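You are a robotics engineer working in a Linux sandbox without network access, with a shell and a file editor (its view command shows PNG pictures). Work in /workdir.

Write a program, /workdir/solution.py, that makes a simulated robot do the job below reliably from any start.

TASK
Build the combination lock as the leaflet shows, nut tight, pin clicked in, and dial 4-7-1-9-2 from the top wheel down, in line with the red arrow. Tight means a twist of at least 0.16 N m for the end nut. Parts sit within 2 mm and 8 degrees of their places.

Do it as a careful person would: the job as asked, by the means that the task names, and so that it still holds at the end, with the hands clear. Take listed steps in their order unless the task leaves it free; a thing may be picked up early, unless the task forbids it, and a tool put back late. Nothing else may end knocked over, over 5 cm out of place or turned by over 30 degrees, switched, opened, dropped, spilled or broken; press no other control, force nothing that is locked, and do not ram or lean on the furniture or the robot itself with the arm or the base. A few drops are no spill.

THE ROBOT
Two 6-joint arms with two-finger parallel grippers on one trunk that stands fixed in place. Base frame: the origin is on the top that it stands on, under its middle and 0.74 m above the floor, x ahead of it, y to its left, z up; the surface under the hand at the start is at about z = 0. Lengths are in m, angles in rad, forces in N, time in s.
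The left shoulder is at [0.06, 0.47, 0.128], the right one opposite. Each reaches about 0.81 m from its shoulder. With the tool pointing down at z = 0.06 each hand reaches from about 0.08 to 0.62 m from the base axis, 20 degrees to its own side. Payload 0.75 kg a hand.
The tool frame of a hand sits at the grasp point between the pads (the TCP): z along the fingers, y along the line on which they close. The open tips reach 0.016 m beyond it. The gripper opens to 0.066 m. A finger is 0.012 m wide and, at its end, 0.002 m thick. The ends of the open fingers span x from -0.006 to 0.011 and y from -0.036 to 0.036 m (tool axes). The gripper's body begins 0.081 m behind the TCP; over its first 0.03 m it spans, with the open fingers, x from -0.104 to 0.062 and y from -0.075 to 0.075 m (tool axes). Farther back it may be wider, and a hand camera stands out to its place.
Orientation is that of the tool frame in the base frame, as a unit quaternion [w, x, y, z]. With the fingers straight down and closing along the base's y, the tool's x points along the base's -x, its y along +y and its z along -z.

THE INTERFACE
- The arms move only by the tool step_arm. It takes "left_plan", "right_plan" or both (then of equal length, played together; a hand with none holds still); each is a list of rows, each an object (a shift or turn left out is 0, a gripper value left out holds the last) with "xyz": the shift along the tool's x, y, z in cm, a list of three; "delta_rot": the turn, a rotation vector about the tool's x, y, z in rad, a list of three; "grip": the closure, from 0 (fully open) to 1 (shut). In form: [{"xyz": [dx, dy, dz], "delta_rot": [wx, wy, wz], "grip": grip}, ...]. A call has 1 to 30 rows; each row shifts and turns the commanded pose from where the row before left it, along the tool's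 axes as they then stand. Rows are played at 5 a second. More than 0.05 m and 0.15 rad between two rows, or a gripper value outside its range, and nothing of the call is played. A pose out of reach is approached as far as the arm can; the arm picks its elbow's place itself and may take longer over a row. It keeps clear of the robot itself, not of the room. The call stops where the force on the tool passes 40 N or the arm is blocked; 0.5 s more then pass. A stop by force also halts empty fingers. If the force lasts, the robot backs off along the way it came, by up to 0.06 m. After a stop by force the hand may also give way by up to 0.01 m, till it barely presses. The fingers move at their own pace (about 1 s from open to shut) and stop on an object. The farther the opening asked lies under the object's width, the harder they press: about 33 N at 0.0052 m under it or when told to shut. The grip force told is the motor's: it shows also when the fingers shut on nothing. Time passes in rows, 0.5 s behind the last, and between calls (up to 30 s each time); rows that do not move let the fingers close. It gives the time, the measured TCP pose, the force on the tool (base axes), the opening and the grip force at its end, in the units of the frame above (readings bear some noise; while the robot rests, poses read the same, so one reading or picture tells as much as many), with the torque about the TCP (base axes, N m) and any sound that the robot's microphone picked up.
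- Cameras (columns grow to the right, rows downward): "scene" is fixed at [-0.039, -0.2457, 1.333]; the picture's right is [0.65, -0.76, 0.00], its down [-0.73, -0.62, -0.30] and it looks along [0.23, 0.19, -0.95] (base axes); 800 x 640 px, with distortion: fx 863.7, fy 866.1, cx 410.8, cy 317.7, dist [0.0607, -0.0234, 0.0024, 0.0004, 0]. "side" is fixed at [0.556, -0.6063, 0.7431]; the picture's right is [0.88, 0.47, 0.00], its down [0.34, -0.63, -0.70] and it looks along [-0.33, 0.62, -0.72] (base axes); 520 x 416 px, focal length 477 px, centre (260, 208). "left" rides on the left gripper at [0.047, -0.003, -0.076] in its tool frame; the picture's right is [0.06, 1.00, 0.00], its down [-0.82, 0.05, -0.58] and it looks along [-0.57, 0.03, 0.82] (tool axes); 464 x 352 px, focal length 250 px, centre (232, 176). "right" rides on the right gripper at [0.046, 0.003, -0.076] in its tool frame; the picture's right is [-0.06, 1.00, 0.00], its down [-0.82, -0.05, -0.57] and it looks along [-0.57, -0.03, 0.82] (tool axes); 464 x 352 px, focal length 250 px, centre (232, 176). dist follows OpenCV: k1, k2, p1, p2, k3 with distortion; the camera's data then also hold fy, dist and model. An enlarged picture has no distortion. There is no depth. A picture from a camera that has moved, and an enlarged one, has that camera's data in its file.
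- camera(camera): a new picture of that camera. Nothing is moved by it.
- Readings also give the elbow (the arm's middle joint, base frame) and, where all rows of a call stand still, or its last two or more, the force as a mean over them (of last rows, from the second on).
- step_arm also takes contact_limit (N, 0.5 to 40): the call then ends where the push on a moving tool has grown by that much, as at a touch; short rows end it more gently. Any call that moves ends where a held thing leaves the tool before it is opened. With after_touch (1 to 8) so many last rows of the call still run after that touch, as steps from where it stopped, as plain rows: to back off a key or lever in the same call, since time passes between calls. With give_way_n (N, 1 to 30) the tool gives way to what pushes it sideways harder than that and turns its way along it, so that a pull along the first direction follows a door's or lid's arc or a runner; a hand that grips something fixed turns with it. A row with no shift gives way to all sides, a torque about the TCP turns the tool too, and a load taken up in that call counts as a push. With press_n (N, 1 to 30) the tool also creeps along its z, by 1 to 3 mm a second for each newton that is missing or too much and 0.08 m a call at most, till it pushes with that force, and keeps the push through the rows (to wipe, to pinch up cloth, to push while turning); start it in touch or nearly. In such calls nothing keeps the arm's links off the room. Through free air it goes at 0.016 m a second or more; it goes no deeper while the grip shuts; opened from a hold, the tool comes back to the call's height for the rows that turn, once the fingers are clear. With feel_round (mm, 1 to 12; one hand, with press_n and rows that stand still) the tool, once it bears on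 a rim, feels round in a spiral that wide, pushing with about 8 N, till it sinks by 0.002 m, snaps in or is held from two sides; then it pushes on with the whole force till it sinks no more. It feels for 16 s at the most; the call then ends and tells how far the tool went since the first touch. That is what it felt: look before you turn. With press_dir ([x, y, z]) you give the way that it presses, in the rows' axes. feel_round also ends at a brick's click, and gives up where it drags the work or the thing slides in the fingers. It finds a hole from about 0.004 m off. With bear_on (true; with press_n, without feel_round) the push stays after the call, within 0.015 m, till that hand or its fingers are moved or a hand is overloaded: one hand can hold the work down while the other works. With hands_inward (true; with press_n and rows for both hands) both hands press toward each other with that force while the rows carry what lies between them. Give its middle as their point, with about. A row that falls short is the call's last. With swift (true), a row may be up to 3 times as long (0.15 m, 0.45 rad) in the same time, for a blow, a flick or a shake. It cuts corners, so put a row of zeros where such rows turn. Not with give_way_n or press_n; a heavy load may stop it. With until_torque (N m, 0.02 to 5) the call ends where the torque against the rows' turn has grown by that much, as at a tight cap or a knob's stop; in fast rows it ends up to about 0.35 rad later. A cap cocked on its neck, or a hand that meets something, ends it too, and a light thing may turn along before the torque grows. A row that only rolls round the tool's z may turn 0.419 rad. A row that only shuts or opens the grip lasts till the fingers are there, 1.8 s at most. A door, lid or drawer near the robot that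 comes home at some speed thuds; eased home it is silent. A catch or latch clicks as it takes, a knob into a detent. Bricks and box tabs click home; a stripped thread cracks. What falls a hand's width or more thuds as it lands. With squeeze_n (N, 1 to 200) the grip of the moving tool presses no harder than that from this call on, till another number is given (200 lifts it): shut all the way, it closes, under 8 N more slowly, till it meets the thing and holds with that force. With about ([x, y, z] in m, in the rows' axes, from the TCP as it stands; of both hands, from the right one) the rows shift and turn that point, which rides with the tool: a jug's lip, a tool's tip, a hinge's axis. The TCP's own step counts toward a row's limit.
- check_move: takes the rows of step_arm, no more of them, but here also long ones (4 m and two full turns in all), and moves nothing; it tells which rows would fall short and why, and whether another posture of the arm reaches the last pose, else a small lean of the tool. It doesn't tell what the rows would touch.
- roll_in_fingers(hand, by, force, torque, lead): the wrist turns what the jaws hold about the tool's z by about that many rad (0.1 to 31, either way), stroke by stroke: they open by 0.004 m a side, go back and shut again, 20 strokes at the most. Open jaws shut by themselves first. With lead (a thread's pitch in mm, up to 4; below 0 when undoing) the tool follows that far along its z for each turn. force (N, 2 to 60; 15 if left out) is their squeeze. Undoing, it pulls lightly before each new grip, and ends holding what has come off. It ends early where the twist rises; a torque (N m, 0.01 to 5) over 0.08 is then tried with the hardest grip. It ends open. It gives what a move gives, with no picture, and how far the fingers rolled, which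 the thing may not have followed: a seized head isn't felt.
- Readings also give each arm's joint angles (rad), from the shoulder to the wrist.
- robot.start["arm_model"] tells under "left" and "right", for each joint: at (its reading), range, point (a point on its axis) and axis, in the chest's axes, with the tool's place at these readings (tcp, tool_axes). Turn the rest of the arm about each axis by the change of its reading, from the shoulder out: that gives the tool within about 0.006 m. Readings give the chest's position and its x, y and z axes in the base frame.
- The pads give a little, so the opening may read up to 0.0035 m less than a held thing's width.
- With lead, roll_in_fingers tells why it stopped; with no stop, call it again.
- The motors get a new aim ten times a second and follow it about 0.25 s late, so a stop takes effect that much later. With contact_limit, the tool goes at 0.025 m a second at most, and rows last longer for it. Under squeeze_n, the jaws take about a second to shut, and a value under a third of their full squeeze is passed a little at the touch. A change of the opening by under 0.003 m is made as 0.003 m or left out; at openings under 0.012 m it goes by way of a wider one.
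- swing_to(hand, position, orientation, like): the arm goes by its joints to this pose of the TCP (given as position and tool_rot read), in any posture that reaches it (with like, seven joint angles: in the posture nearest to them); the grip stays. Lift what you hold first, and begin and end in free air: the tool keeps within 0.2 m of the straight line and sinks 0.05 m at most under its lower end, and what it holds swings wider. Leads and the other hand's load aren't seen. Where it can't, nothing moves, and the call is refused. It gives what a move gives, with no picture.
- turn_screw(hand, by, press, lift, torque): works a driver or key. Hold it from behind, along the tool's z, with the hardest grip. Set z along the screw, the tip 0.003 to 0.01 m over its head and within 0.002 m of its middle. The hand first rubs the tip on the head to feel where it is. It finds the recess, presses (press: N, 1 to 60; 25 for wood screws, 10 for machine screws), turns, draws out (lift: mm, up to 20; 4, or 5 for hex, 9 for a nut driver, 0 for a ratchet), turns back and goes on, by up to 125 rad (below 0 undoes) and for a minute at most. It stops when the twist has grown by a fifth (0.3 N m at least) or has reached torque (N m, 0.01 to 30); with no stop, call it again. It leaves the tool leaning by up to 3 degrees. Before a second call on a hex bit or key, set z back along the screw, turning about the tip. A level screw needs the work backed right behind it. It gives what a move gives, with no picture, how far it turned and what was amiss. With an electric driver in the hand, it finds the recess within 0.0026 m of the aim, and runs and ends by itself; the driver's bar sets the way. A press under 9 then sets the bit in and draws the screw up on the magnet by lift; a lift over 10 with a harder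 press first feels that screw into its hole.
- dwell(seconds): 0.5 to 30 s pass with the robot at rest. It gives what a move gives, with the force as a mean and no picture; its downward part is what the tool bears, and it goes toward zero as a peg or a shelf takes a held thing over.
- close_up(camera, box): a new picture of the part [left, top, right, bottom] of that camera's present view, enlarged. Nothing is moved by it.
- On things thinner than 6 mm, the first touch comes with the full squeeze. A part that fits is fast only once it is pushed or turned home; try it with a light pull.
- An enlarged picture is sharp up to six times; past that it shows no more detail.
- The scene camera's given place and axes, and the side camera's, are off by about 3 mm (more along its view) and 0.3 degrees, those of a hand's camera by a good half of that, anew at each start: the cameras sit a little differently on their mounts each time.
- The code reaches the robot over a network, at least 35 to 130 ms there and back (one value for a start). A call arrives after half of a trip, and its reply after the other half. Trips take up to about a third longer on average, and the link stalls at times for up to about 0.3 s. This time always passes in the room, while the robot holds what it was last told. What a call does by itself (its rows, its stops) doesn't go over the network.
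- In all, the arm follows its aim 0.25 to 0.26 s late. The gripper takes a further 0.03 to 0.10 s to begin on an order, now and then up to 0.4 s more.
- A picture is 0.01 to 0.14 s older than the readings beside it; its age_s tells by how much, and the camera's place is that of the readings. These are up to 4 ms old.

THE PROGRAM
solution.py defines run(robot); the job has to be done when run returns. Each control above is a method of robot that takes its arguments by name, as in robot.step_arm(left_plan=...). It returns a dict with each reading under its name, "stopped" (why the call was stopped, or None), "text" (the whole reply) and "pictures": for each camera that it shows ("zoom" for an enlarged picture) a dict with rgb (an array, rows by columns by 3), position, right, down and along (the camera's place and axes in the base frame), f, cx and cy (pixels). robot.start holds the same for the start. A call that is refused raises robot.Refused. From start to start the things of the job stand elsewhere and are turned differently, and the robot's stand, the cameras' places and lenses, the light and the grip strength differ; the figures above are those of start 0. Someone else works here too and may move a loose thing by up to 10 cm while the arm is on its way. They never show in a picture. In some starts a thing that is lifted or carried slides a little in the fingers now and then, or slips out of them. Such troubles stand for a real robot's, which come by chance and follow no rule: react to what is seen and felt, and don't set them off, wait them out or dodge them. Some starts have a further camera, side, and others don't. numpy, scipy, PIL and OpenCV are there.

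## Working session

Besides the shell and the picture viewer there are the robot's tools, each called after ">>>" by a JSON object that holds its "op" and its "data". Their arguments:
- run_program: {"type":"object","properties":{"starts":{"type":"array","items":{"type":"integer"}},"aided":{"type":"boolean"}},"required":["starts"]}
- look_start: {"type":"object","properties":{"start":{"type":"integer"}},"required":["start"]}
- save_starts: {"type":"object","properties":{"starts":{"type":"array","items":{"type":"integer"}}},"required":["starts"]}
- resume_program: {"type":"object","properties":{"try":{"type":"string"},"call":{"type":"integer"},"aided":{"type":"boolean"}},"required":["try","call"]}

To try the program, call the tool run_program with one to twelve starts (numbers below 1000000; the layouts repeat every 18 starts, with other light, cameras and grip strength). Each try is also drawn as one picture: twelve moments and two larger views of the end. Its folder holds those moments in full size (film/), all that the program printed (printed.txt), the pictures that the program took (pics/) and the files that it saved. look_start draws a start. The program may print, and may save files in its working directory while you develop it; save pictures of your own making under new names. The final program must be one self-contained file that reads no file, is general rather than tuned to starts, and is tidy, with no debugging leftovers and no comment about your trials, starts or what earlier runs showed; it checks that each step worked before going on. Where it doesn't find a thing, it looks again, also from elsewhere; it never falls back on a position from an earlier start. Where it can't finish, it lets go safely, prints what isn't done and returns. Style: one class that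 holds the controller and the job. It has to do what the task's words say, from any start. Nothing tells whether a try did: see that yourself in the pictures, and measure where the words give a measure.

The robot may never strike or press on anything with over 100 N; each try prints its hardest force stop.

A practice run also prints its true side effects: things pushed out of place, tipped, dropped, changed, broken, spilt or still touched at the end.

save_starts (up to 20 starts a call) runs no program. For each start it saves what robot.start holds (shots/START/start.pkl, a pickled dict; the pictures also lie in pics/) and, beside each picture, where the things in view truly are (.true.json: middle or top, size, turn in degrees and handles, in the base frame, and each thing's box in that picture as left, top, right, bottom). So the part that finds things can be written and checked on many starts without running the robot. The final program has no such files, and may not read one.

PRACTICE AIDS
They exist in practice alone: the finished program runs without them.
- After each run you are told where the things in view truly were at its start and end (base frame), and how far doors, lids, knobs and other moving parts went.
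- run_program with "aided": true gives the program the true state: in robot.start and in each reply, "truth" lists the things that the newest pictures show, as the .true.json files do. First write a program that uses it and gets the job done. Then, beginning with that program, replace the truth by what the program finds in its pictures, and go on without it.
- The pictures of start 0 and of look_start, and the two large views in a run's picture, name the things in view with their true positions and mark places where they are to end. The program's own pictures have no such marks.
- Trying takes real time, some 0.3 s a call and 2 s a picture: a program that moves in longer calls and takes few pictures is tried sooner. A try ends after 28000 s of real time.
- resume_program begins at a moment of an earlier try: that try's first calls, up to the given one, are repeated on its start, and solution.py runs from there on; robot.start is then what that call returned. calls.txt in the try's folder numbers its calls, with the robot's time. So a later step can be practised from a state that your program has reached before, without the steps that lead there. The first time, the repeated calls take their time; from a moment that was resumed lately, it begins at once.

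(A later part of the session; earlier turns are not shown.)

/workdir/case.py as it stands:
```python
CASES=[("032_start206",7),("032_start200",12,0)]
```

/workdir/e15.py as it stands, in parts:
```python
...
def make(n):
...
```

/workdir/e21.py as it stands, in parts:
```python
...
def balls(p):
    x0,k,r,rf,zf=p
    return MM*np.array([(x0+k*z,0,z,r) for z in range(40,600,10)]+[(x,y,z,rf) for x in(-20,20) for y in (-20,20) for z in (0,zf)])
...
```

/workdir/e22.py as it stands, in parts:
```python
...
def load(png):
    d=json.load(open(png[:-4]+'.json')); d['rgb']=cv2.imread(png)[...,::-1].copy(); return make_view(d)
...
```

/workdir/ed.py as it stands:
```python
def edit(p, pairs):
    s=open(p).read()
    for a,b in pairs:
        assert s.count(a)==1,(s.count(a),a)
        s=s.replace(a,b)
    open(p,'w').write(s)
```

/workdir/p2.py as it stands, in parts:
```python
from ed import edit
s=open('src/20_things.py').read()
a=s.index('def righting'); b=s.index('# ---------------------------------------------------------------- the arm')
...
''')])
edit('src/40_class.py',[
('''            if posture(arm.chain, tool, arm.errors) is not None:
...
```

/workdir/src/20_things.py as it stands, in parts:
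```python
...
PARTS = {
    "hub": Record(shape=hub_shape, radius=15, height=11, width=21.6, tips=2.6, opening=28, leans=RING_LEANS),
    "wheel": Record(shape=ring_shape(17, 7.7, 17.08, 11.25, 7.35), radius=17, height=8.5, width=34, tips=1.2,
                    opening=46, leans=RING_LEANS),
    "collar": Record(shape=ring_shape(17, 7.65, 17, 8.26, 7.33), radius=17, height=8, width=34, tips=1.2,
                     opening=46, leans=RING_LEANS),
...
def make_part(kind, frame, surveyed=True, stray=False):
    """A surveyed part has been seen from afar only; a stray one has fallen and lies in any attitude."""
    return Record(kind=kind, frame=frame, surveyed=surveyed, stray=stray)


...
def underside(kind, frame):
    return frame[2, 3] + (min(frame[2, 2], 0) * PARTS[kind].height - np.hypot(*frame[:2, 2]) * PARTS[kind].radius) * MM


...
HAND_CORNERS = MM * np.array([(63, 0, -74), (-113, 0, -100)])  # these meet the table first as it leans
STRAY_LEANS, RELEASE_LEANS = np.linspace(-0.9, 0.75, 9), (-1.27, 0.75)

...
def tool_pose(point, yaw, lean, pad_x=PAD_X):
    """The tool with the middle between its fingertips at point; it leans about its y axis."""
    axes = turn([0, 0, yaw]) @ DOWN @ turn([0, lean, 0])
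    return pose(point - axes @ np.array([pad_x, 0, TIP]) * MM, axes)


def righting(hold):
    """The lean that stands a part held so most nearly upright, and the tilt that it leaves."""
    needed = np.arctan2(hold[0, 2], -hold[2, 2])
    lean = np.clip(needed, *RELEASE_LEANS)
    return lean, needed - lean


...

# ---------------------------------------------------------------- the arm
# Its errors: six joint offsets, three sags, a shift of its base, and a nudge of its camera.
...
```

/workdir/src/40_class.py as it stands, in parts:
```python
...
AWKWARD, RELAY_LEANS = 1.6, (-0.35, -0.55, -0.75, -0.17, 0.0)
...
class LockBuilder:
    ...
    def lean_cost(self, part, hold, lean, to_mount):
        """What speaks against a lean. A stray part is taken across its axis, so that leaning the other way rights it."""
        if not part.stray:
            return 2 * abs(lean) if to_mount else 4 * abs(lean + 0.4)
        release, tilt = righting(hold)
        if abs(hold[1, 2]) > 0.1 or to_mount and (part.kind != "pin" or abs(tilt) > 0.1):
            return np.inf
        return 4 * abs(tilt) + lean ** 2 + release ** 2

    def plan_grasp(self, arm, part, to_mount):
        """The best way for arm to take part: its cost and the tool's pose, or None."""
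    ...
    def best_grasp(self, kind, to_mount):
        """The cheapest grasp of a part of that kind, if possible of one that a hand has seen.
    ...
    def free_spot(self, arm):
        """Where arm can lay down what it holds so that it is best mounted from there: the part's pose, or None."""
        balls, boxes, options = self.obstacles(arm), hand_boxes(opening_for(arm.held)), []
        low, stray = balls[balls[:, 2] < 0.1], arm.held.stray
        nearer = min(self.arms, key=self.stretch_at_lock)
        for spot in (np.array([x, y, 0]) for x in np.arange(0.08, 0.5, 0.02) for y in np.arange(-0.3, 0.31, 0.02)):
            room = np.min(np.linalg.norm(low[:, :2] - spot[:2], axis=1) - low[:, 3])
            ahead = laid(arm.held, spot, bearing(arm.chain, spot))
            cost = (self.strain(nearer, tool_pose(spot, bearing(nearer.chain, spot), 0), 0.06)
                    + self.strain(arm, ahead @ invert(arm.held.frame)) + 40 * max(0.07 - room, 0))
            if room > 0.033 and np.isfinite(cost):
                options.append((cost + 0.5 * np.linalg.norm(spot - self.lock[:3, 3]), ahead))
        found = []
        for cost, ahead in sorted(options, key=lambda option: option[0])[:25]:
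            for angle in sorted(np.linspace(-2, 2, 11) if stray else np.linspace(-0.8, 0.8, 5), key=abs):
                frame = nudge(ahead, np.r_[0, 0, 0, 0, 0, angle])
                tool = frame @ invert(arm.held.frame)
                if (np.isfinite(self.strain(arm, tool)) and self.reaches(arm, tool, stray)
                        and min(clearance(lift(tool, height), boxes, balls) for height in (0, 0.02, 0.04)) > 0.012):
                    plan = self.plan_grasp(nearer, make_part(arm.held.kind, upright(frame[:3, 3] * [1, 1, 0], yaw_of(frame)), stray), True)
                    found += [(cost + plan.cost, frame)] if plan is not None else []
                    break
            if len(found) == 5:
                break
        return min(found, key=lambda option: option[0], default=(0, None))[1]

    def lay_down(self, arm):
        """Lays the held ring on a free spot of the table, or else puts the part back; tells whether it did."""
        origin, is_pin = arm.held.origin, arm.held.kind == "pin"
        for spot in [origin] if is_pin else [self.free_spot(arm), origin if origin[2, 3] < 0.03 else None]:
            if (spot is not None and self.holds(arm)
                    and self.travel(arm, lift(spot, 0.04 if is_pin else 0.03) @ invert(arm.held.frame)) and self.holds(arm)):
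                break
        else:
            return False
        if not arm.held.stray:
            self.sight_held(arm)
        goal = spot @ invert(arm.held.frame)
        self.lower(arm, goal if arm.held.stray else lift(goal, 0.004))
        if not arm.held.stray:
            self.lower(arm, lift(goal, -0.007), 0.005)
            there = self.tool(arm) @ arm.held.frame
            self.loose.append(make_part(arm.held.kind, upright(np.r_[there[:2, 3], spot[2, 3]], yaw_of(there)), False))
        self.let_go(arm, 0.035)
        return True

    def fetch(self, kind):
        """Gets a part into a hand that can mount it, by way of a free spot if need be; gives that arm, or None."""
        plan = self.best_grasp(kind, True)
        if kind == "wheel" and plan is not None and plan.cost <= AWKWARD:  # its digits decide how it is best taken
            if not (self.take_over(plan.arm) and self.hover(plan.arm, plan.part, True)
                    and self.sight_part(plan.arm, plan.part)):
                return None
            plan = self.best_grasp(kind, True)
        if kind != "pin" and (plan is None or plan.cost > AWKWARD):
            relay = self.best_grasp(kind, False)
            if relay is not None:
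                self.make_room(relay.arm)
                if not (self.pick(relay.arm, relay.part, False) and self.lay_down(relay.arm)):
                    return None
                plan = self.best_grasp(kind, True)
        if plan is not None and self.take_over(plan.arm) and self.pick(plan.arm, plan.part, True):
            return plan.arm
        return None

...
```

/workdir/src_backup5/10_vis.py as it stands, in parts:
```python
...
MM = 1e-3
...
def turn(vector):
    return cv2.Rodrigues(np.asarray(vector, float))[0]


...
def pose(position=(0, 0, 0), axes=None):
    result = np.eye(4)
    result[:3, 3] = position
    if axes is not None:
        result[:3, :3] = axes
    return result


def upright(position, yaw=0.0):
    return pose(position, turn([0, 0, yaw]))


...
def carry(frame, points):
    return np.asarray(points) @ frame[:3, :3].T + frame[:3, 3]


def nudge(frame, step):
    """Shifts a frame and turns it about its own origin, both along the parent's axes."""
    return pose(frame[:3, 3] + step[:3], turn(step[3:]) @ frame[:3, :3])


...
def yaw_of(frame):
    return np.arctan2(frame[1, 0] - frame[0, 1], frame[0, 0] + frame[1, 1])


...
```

>>> {"op": "resume_program", "data": {"try": "032_start200", "call": 926, "aided": true}}

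```text
start 200: the program ran to its end; ended at 1109 s after 189 calls; force stops 0; side effects: none; picture: runs/041_start200/film.png
truly, at the start (base frame, m): wheel hub middle [0.34, 0.255, 0.006], turned 135.0 degrees; number wheel middle [0.076, -0.019, 0.004], turned 88.0 degrees; wheel hub middle [0.217, 0.322, 0.006], turned -115.0 degrees; number wheel middle [0.234, -0.134, 0.004], turned 169.0 degrees; wheel hub middle [0.106, 0.062, 0.006], turned -58.0 degrees; number wheel middle [0.289, -0.313, 0.004], turned 42.0 degrees; wheel hub middle [0.249, 0.164, 0.006], turned 172.0 degrees; number wheel middle [0.147, -0.253, 0.004], turned -117.0 degrees; wheel hub middle [0.335, 0.175, 0.006], turned -23.0 degrees; number wheel middle [0.328, 0.013, 0.004], turned 14.0 degrees; thrust collar middle [-0.02, 0.283, 0.004], turned -121.0 degrees; end nut middle [0.017, 0.145, 0.005], turned -21.0 degrees; locking pin middle [0.229, -0.235, 0.044], turned -96.0 degrees; combination lock leaflet middle [0.488, 0.038, 0.133], turned -89.0 degrees; combination lock body middle [0.218, 0.02, 0.063], turned -90.0 degrees; pin stand middle [0.229, -0.235, 0.017], turned -96.0 degrees
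truly, at the end (base frame, m): wheel hub middle [0.22, 0.02, 0.047], turned 88.0 degrees; number wheel middle [0.22, 0.02, 0.092], turned 118.0 degrees; wheel hub middle [0.22, 0.02, 0.058], turned -92.0 degrees; number wheel middle [0.22, 0.02, 0.048], turned -157.0 degrees; wheel hub middle [0.22, 0.02, 0.091], turned -91.0 degrees; number wheel middle [0.22, 0.02, 0.07], turned -123.0 degrees; wheel hub middle [0.22, 0.02, 0.08], turned 88.0 degrees; number wheel middle [0.22, 0.02, 0.081], turned 29.0 degrees; wheel hub middle [0.22, 0.02, 0.069], turned -92.0 degrees; number wheel middle [0.22, 0.02, 0.059], turned -52.0 degrees; thrust collar middle [0.22, 0.02, 0.101], turned -72.0 degrees; end nut middle [0.22, 0.02, 0.11], turned -99.0 degrees; locking pin middle [0.217, -0.178, 0.009], turned 87.0 degrees; pin stand middle [0.228, -0.237, 0.017], turned -97.0 degrees
945 ODD locking pin [0.217, -0.178, 0.009] tilt 90;
Traceback (most recent call last):
  File "solution.py", line 2142, in run
    job.add_part(); print("pin done"); job.count += 1; break
    ~~~~~~~~~~~~^^
  File "solution.py", line 2010, in g
    try: r = f(self, *a, **k)
             ~^^^^^^^^^^^^^^^
  File "solution.py", line 1782, in add_part
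    raise RuntimeError("the %s does not get to its place" % kind)
RuntimeError: the pin does not get to its place
```

```bash
cd /workdir && grep -E "STRAY|ODD|sight_stray|hover ->|free_spot|grip ->|lower ->|check_move|!!|travel -> False" runs/040_start206/log.txt | cut -c1-170; echo; grep -E "best_grasp|survey ->" runs/041_start200/log.txt | head -3 | cut -c1-200; cat > e26.py <<'E'
from e15 import *
import sys
def one(n):
    rng=np.random.default_rng(n); job=make(n); out=[]
    job.count=12
    for k in range(6):
        while True:
            p=job.lock[:3,3]+(job.stand[:3,3]-job.lock[:3,3])*rng.uniform(0,1)+np.r_[rng.normal(0,.04,2),0.009]
            if np.linalg.norm(p-job.lock[:3,3])>.075 and np.linalg.norm(p-job.stand[:3,3])>.06: break
        R=turn([0,0,rng.uniform(-np.pi,np.pi)])@turn([0,np.pi/2,0]); part=make_part('pin',pose(p-R@[0,0,.06],R),True,True); job.loose=[part]
        f=lambda p:'-' if p is None else '%s%.1f'%(p.arm.name[0],p.cost)
        out.append(f(job.best_grasp('pin',True))+'/'+f(job.best_grasp('pin',False)))
    return '%d '%n+' '.join(out)
if __name__=='__main__':
    with mp.Pool(2) as p: print('\n'.join(p.map(one,range(18))))
E
python3 e26.py
```

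```text
 515.8 c603  ODD wheel hub [0.226, -0.107, 0.01] tilt 146;
 515.8 c603  STRAY [ 0.23 -0.11  0.02] [ 0.55 -0.02 -0.84] [('left', np.float64(9.345631157418948)), ('right', np.float64(8.240296972810231))]
 537.0 c606   hover -> cost 8.24 
 537.0 c607    sight_stray -> True d001 waist [ 227.5  -110.25   12.87] axis [ 0.56  0.01 -0.83] tilt 146 sup [0.98 0.82 0.97 0.97 0.44 0.96 0.96 0.97]
 542.9 c610   lower -> -0.0002 
 543.8 c611   grip -> None gap 28.2 z 22.1
 545.2 c612   free_spot -> [300.0 0.0 41.9] 
 555.1 c616   lower -> 0.0008 
 556.1 c617    grip -> None gap 42.2 z 47.0
 563.7 c638  ODD wheel hub [0.327, -0.011, 0.006] tilt 180;
 563.7 c638  STRAY [ 0.33 -0.01  0.  ] [0. 0. 1.] [('left', np.float64(0.20000541201943436)), ('right', np.float64(0.20003041892986895))]
 573.3 c640   hover -> cost 0.20 
 573.3 c642    sight_stray -> True d003 waist [327.59 -10.27  11.79] axis [ 0.04 -0.02 -1.  ] tilt 177 sup [0.73 0.72 0.48 0.75 0.53 0.52 0.47 0.73]
 582.7 c644   hover -> cost 6.91 
 582.7 c645    sight_stray -> True d005 waist [326.62  -8.96   8.42] axis [-0.1  -0.12 -0.99] tilt 171 sup [0.8  0.82 0.81 0.62 0.81 0.62 0.8  0.62]
 596.0 c648   hover -> cost 7.54 
 596.0 c649    sight_stray -> True d007 waist [327.88 -11.03  12.08] axis [ 0.   -0.01 -1.  ] tilt 180 sup [0.84 0.89 0.83 0.85 0.54 0.83 0.58 0.82]
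 602.2 c652   lower -> -0.0013 
 603.2 c653   grip -> None gap 28.8 z 19.5
 604.6 c654   free_spot -> [280.0 0.0 41.1] 
 621.5 c660   lower -> -0.0005 
 622.5 c661    grip -> None gap 41.8 z 46.4
 630.1 c682  ODD wheel hub [0.327, 0.017, 0.012] tilt 116;
 630.1 c682  STRAY [0.33 0.02 0.01] [-0.92 -0.04 -0.38] [('left', np.float64(2.388330876092347)), ('right', np.float64(2.3781205902651625))]
 652.6 c685   hover -> cost 2.38 
 652.6 c686    sight_stray -> False d009 waist [333.24  16.71  14.69] axis [-0.92 -0.04 -0.38] tilt 112 sup [0.43 0.35 0.51 0.37 0.5  0.39 0.35 0.33]
 665.2 c707  ODD wheel hub [0.327, 0.017, 0.012] tilt 116;
 665.2 c707  STRAY [0.33 0.02 0.01] [-0.92 -0.04 -0.38] [('left', np.float64(2.3944423134054045)), ('right', np.float64(2.3843950842292214))]
 687.2 c710   hover -> cost 2.38 
 687.2 c711    sight_stray -> True d011 waist [333.56  15.8   16.24] axis [-0.9  -0.06 -0.44] tilt 116 sup [0.5  0.35 0.75 0.26 0.36 0.35 0.34 0.13]
 694.1 c715   lower -> -0.0004 
 695.1 c716   grip -> None gap 28.8 z 21.0
 696.5 c717   free_spot -> [260.0 0.0 39.6] 
 709.1 c723   lower -> 0.0005 
 710.9 c724    grip -> None gap 41.8 z 46.6
 718.5 c745  ODD 

 998.3 c944  survey -> None lock [219.1 16.0 0.0] leaflet [392.2 32.7 0.0] pin[177.3 -175.6 12.0]
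 998.3 c945    best_grasp -> None 
 998.3 c962   survey -> None lock [219.1 16.0 0.0] leaflet [392.2 32.7 0.0] pin[177.6 -175.5 11.0]
0 r1.9/r1.6 r1.4/r1.4 r1.7/r1.6 -/r2.1 r1.4/r1.4 -/r2.8
1 -/l2.8 -/l2.7 -/l3.2 l2.8/l2.8 -/l3.5 l2.5/r2.1
2 r1.8/r1.7 r1.8/r1.8 -/r3.7 r1.6/r1.3 -/r2.8 r1.4/r1.4
3 -/r3.2 -/r2.8 -/- r1.6/r1.3 -/r2.8 r1.6/r1.4
4 -/r3.3 -/r3.1 -/r3.9 -/r4.6 r1.9/r1.6 -/r3.2
5 -/r4.1 r1.4/r1.4 r3.0/r2.6 -/r4.2 r1.3/r1.3 r2.1/r2.1
6 -/r3.2 -/r2.8 -/r3.0 r3.0/r3.0 -/- r1.7/r1.7
7 r2.3/r2.3 r1.7/r1.6 l2.6/l2.6 -/r4.0 -/r4.4 -/r4.1
8 r1.9/r1.9 r2.1/r2.1 r1.6/r1.4 -/r4.3 r3.1/r3.1 -/r3.4
9 -/r2.5 r1.7/r1.7 r1.5/l1.4 -/- -/r3.8 r1.8/r1.6
10 r1.6/r1.3 r1.4/r1.4 r1.8/l1.7 r1.4/r1.4 r1.9/r1.6 -/r2.8
11 r2.9/r2.3 r3.7/r3.3 r2.6/r2.3 l4.0/l2.4 -/r3.6 r3.4/r2.8
12 r1.4/r1.4 r1.9/r1.9 -/r2.9 r3.6/r3.3 r2.7/r2.3 r1.4/r1.4
13 -/r2.7 -/r9.4 l4.1/l2.2 -/- -/r3.6 r2.1/r2.1
14 -/- r1.7/r1.7 -/l4.0 -/r4.4 -/r2.6 -/r2.1
15 -/r2.4 -/l3.6 -/r4.3 -/r3.1 r2.4/r2.1 -/r3.8
16 r1.5/r1.4 r1.7/r1.7 r3.0/r3.0 r1.4/r1.4 -/r2.8 -/r3.1
17 -/r3.5 l1.9/l1.9 r2.3/r2.3 l1.6/r1.4 l1.7/l1.7 l3.0/l3.0
```

```bash
cd /workdir && cat > p3.py <<'E'
from ed import edit
s=open('src/20_things.py').read()
a=s.index('def righting'); b=s.index('# ---------------------------------------------------------------- the arm')
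s=s[:a]+'''def righting(hold, lying):
    """The lean that brings a part held so most nearly upright, or else level, and the tilt that it leaves.

    The hand leans farther than it can at the table only for a part that would otherwise topple back."""
    needed = np.arctan2(hold[0, 2], -hold[2, 2])
    needed -= lying * np.sign(needed) * np.pi / 2
    lean = np.clip(needed, np.clip(needed + 0.8, UTMOST_LEAN, STRAY_LEANS[0]), STRAY_LEANS[-1])
    return lean, needed - lean


def laid(held, spot, yaw):
    """A held part's pose at spot, as near the table as the hand can bring it."""
    tool = tool_pose(spot, yaw, righting(held.frame, held.kind == "pin")[0])
    frame = tool @ held.frame
    middle = carry(frame, [0, 0, PARTS[held.kind].height / 2 * MM])
    room = min(underside(held.kind, frame), carry(tool, HAND_CORNERS)[:, 2].min() - 6 * MM)
    return nudge(frame, np.r_[spot[:2] - middle[:2], -room, 0, 0, 0])


'''+s[b:]
open('src/20_things.py','w').write(s)
edit('src/20_things.py',[("STRAY_LEANS, RELEASE_LEANS = np.linspace(-0.9, 0.75, 9), (-1.27, 0.75)","STRAY_LEANS, UTMOST_LEAN = np.linspace(-0.9, 0.78, 9), -1.3")])
edit('src/40_class.py',[
("righting(hold)",'righting(hold, part.kind == "pin" and not to_mount)'),
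("return 4 * abs(tilt) + lean ** 2","return 8 * tilt ** 2 + lean ** 2"),
('''                    plan = self.plan_grasp(nearer, make_part(arm.held.kind, upright(frame[:3, 3] * [1, 1, 0], yaw_of(frame)), stray), True)
                    found += [(cost + plan.cost, frame)] if plan is not None else []
                    break
''','''                    then = (make_part(kind, frame, stray=True) if kind == "pin"
                            else make_part(kind, upright(frame[:3, 3] * [1, 1, 0], yaw_of(frame)), stray))
                    plan = self.plan_grasp(nearer, then, True)
                    if plan is not None:
                        found.append((cost + plan.cost, frame))
                        break
'''),
("low, stray = balls[balls[:, 2] < 0.1], arm.held.stray","low, kind, stray = balls[balls[:, 2] < 0.1], arm.held.kind, arm.held.stray"),
("np.linspace(-2, 2, 11) if stray","np.linspace(-2.4, 2.4, 13) if stray"),
('''        """Lays the held ring on a free spot of the table, or else puts the part back; tells whether it did."""
        origin, is_pin = arm.held.origin, arm.held.kind == "pin"
        for spot in [origin] if is_pin else''','''        """Lays the held part on a free spot of the table, or else puts it back; tells whether it did."""
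        origin, to_stand = arm.held.origin, arm.held.kind == "pin" and not arm.held.stray
        for spot in [origin] if to_stand else'''),
("0.04 if is_pin else 0.03","0.04 if to_stand else 0.03"),
('''        if kind != "pin" and (plan is None or plan.cost > AWKWARD):
            relay = self.best_grasp(kind, False)
            if relay is not None:
''','''        if plan is None or plan.cost > AWKWARD and kind != "pin":
            relay = self.best_grasp(kind, False)
            if relay is not None and (kind != "pin" or relay.part.stray):
'''),
])
E
python3 p3.py && ./build.sh t9.py x6.py case.py; R=runs/040_start206; python3 mont.py v/m.png 3 0.55 $R/d001*.jpg $R/d003*.jpg $R/d005*.jpg $R/d007*.jpg $R/d010*.jpg $R/d011*.jpg; for f in $R/pics/*zoom.json; do python3 -c "
import json,sys; d=json.load(open('$f')); 
if d['position'][2]<.5: print('$f'[-13:-5],end=' ')"; done
```

```text
627_zoom 652_zoom 687_zoom 688_zoom 691_zoom 695_zoom 733_zoom 758_zoom 
```

View /workdir/v/m.png

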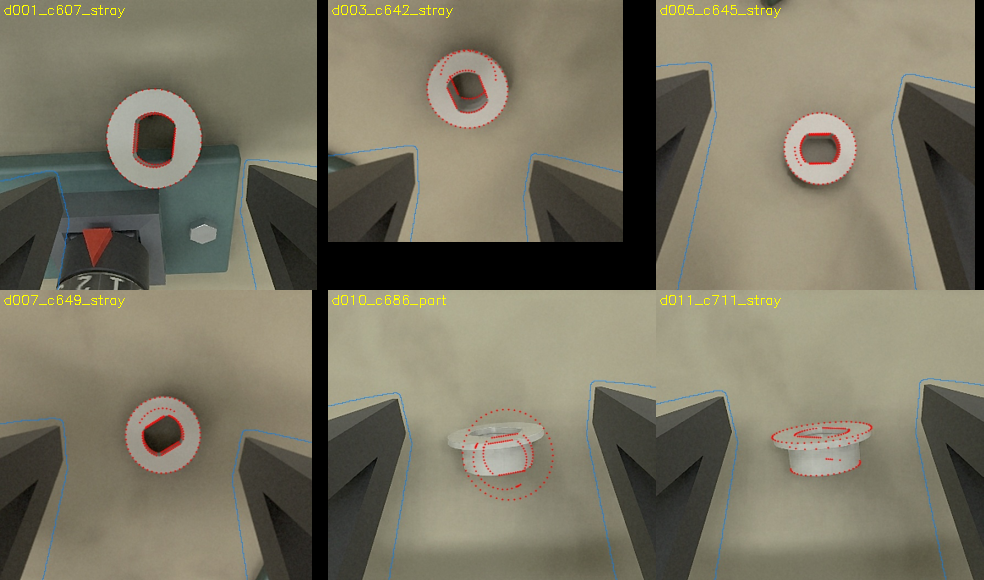

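>>> {"op": "resume_program", "data": {"try": "032_start200", "call": 926, "aided": true}}

```text
start 200: the program ran to its end; ended at 1108 s after 189 calls; force stops 0; side effects: none; picture: runs/042_start200/film.png
truly, at the start (base frame, m): wheel hub middle [0.34, 0.255, 0.006], turned 135.0 degrees; number wheel middle [0.076, -0.019, 0.004], turned 88.0 degrees; wheel hub middle [0.217, 0.322, 0.006], turned -115.0 degrees; number wheel middle [0.234, -0.134, 0.004], turned 169.0 degrees; wheel hub middle [0.106, 0.062, 0.006], turned -58.0 degrees; number wheel middle [0.289, -0.313, 0.004], turned 42.0 degrees; wheel hub middle [0.249, 0.164, 0.006], turned 172.0 degrees; number wheel middle [0.147, -0.253, 0.004], turned -117.0 degrees; wheel hub middle [0.335, 0.175, 0.006], turned -23.0 degrees; number wheel middle [0.328, 0.013, 0.004], turned 14.0 degrees; thrust collar middle [-0.02, 0.283, 0.004], turned -121.0 degrees; end nut middle [0.017, 0.145, 0.005], turned -21.0 degrees; locking pin middle [0.229, -0.235, 0.044], turned -96.0 degrees; combination lock leaflet middle [0.488, 0.038, 0.133], turned -89.0 degrees; combination lock body middle [0.218, 0.02, 0.063], turned -90.0 degrees; pin stand middle [0.229, -0.235, 0.017], turned -96.0 degrees
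truly, at the end (base frame, m): number wheel middle [0.22, 0.02, 0.092], turned 118.0 degrees; number wheel middle [0.22, 0.02, 0.048], turned -157.0 degrees; number wheel middle [0.22, 0.02, 0.07], turned -123.0 degrees; number wheel middle [0.22, 0.02, 0.081], turned 29.0 degrees; number wheel middle [0.22, 0.02, 0.059], turned -52.0 degrees; thrust collar middle [0.22, 0.02, 0.101], turned -72.0 degrees; end nut middle [0.22, 0.02, 0.11], turned -99.0 degrees; locking pin middle [0.217, -0.178, 0.009], turned 87.0 degrees; pin stand middle [0.228, -0.237, 0.017], turned -97.0 degrees
945 ODD locking pin [0.217, -0.178, 0.009] tilt 90;
Traceback (most recent call last):
  File "solution.py", line 2149, in run
    job.add_part(); print("pin done"); job.count += 1; break
    ~~~~~~~~~~~~^^
  File "solution.py", line 2017, in g
    try: r = f(self, *a, **k)
             ~^^^^^^^^^^^^^^^
  File "solution.py", line 1789, in add_part
    raise RuntimeError("the %s does not get to its place" % kind)
RuntimeError: the pin does not get to its place
```

```bash
cd /workdir && cp final_v5.py solution.py && ls && wc -l src/*.py final_v5.py && cat build.sh sum.sh
```

```text
R.pkl
an1.py
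an2.py
base.py
build.sh
cal1.py
cal2.py
cal3.py
cal4.py
cal5.py
cal6.py
case.py
dbg.py
dev_common.py
e10.py
e11.py
e12.py
e13.py
e14.py
e15.py
e16.py
e17.py
e18.py
e19.py
e2.py
e20.py
e21.py
e22.py
e23.py
e24.py
e25.py
e26.py
e3.py
e4.py
e5.py
e6.py
e7.py
e8.py
e9.py
ed.py
final_v5.py
mont.py
p1.py
p2.py
p3.py
pics
plot.py
pnp0.py
runs
shots
solution.py
src
src_backup1
src_backup2
src_backup3
src_backup4
src_backup5
start0
sum.sh
sv.py
t1.py
t2.py
t3.py
t4.py
t5.py
t6.py
t7.py
t8.py
t8_base.py
t9.py
t9_run.py
v
vis.py
x1.py
x2.py
x3.py
x4.py
x5.py
x6.py
x7.py
x_common.py
xs.py
   261 src/10_vis.py
   266 src/20_things.py
   209 src/30_survey.py
    77 src/35_digits.py
  1146 src/40_class.py
  1820 final_v5.py
  3779 total
#!/bin/bash
# build.sh [test.py]: joins the sources; with an argument, the development tail is added
cd /workdir
if [ -n "$1" ]; then cat src/*.py dev_common.py "$@" > solution.py; else cat src/*.py > solution.py; fi
python3 -c "import ast;ast.parse(open('solution.py').read())"
#!/bin/bash
# sum.sh NNN: the short story of each try of a run
for s in runs/$1_start*; do
  echo "== $s: $(cat $s/printed.txt | tr '\n' ' ' | cut -c1-300)"
  grep -E "!!|empty_hands$|tighten ->|push_in ->|NEED|runs_free -> False|retake" $s/log.txt | grep -vE "NEED \[ *-?[0-9]+\.\]" | sed -E "s/read_wheels.*NEED/NEED/; s/ sup .*//; s/, 'stopped in.*//; s/ +/ /g; s/; the commanded.*//; s/step_arm//" | cut -c1-130 | tr '\n' ';' | sed -E 's/; ?[0-9.]+ c[0-9]+ NEED/ /g'; echo
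done
```

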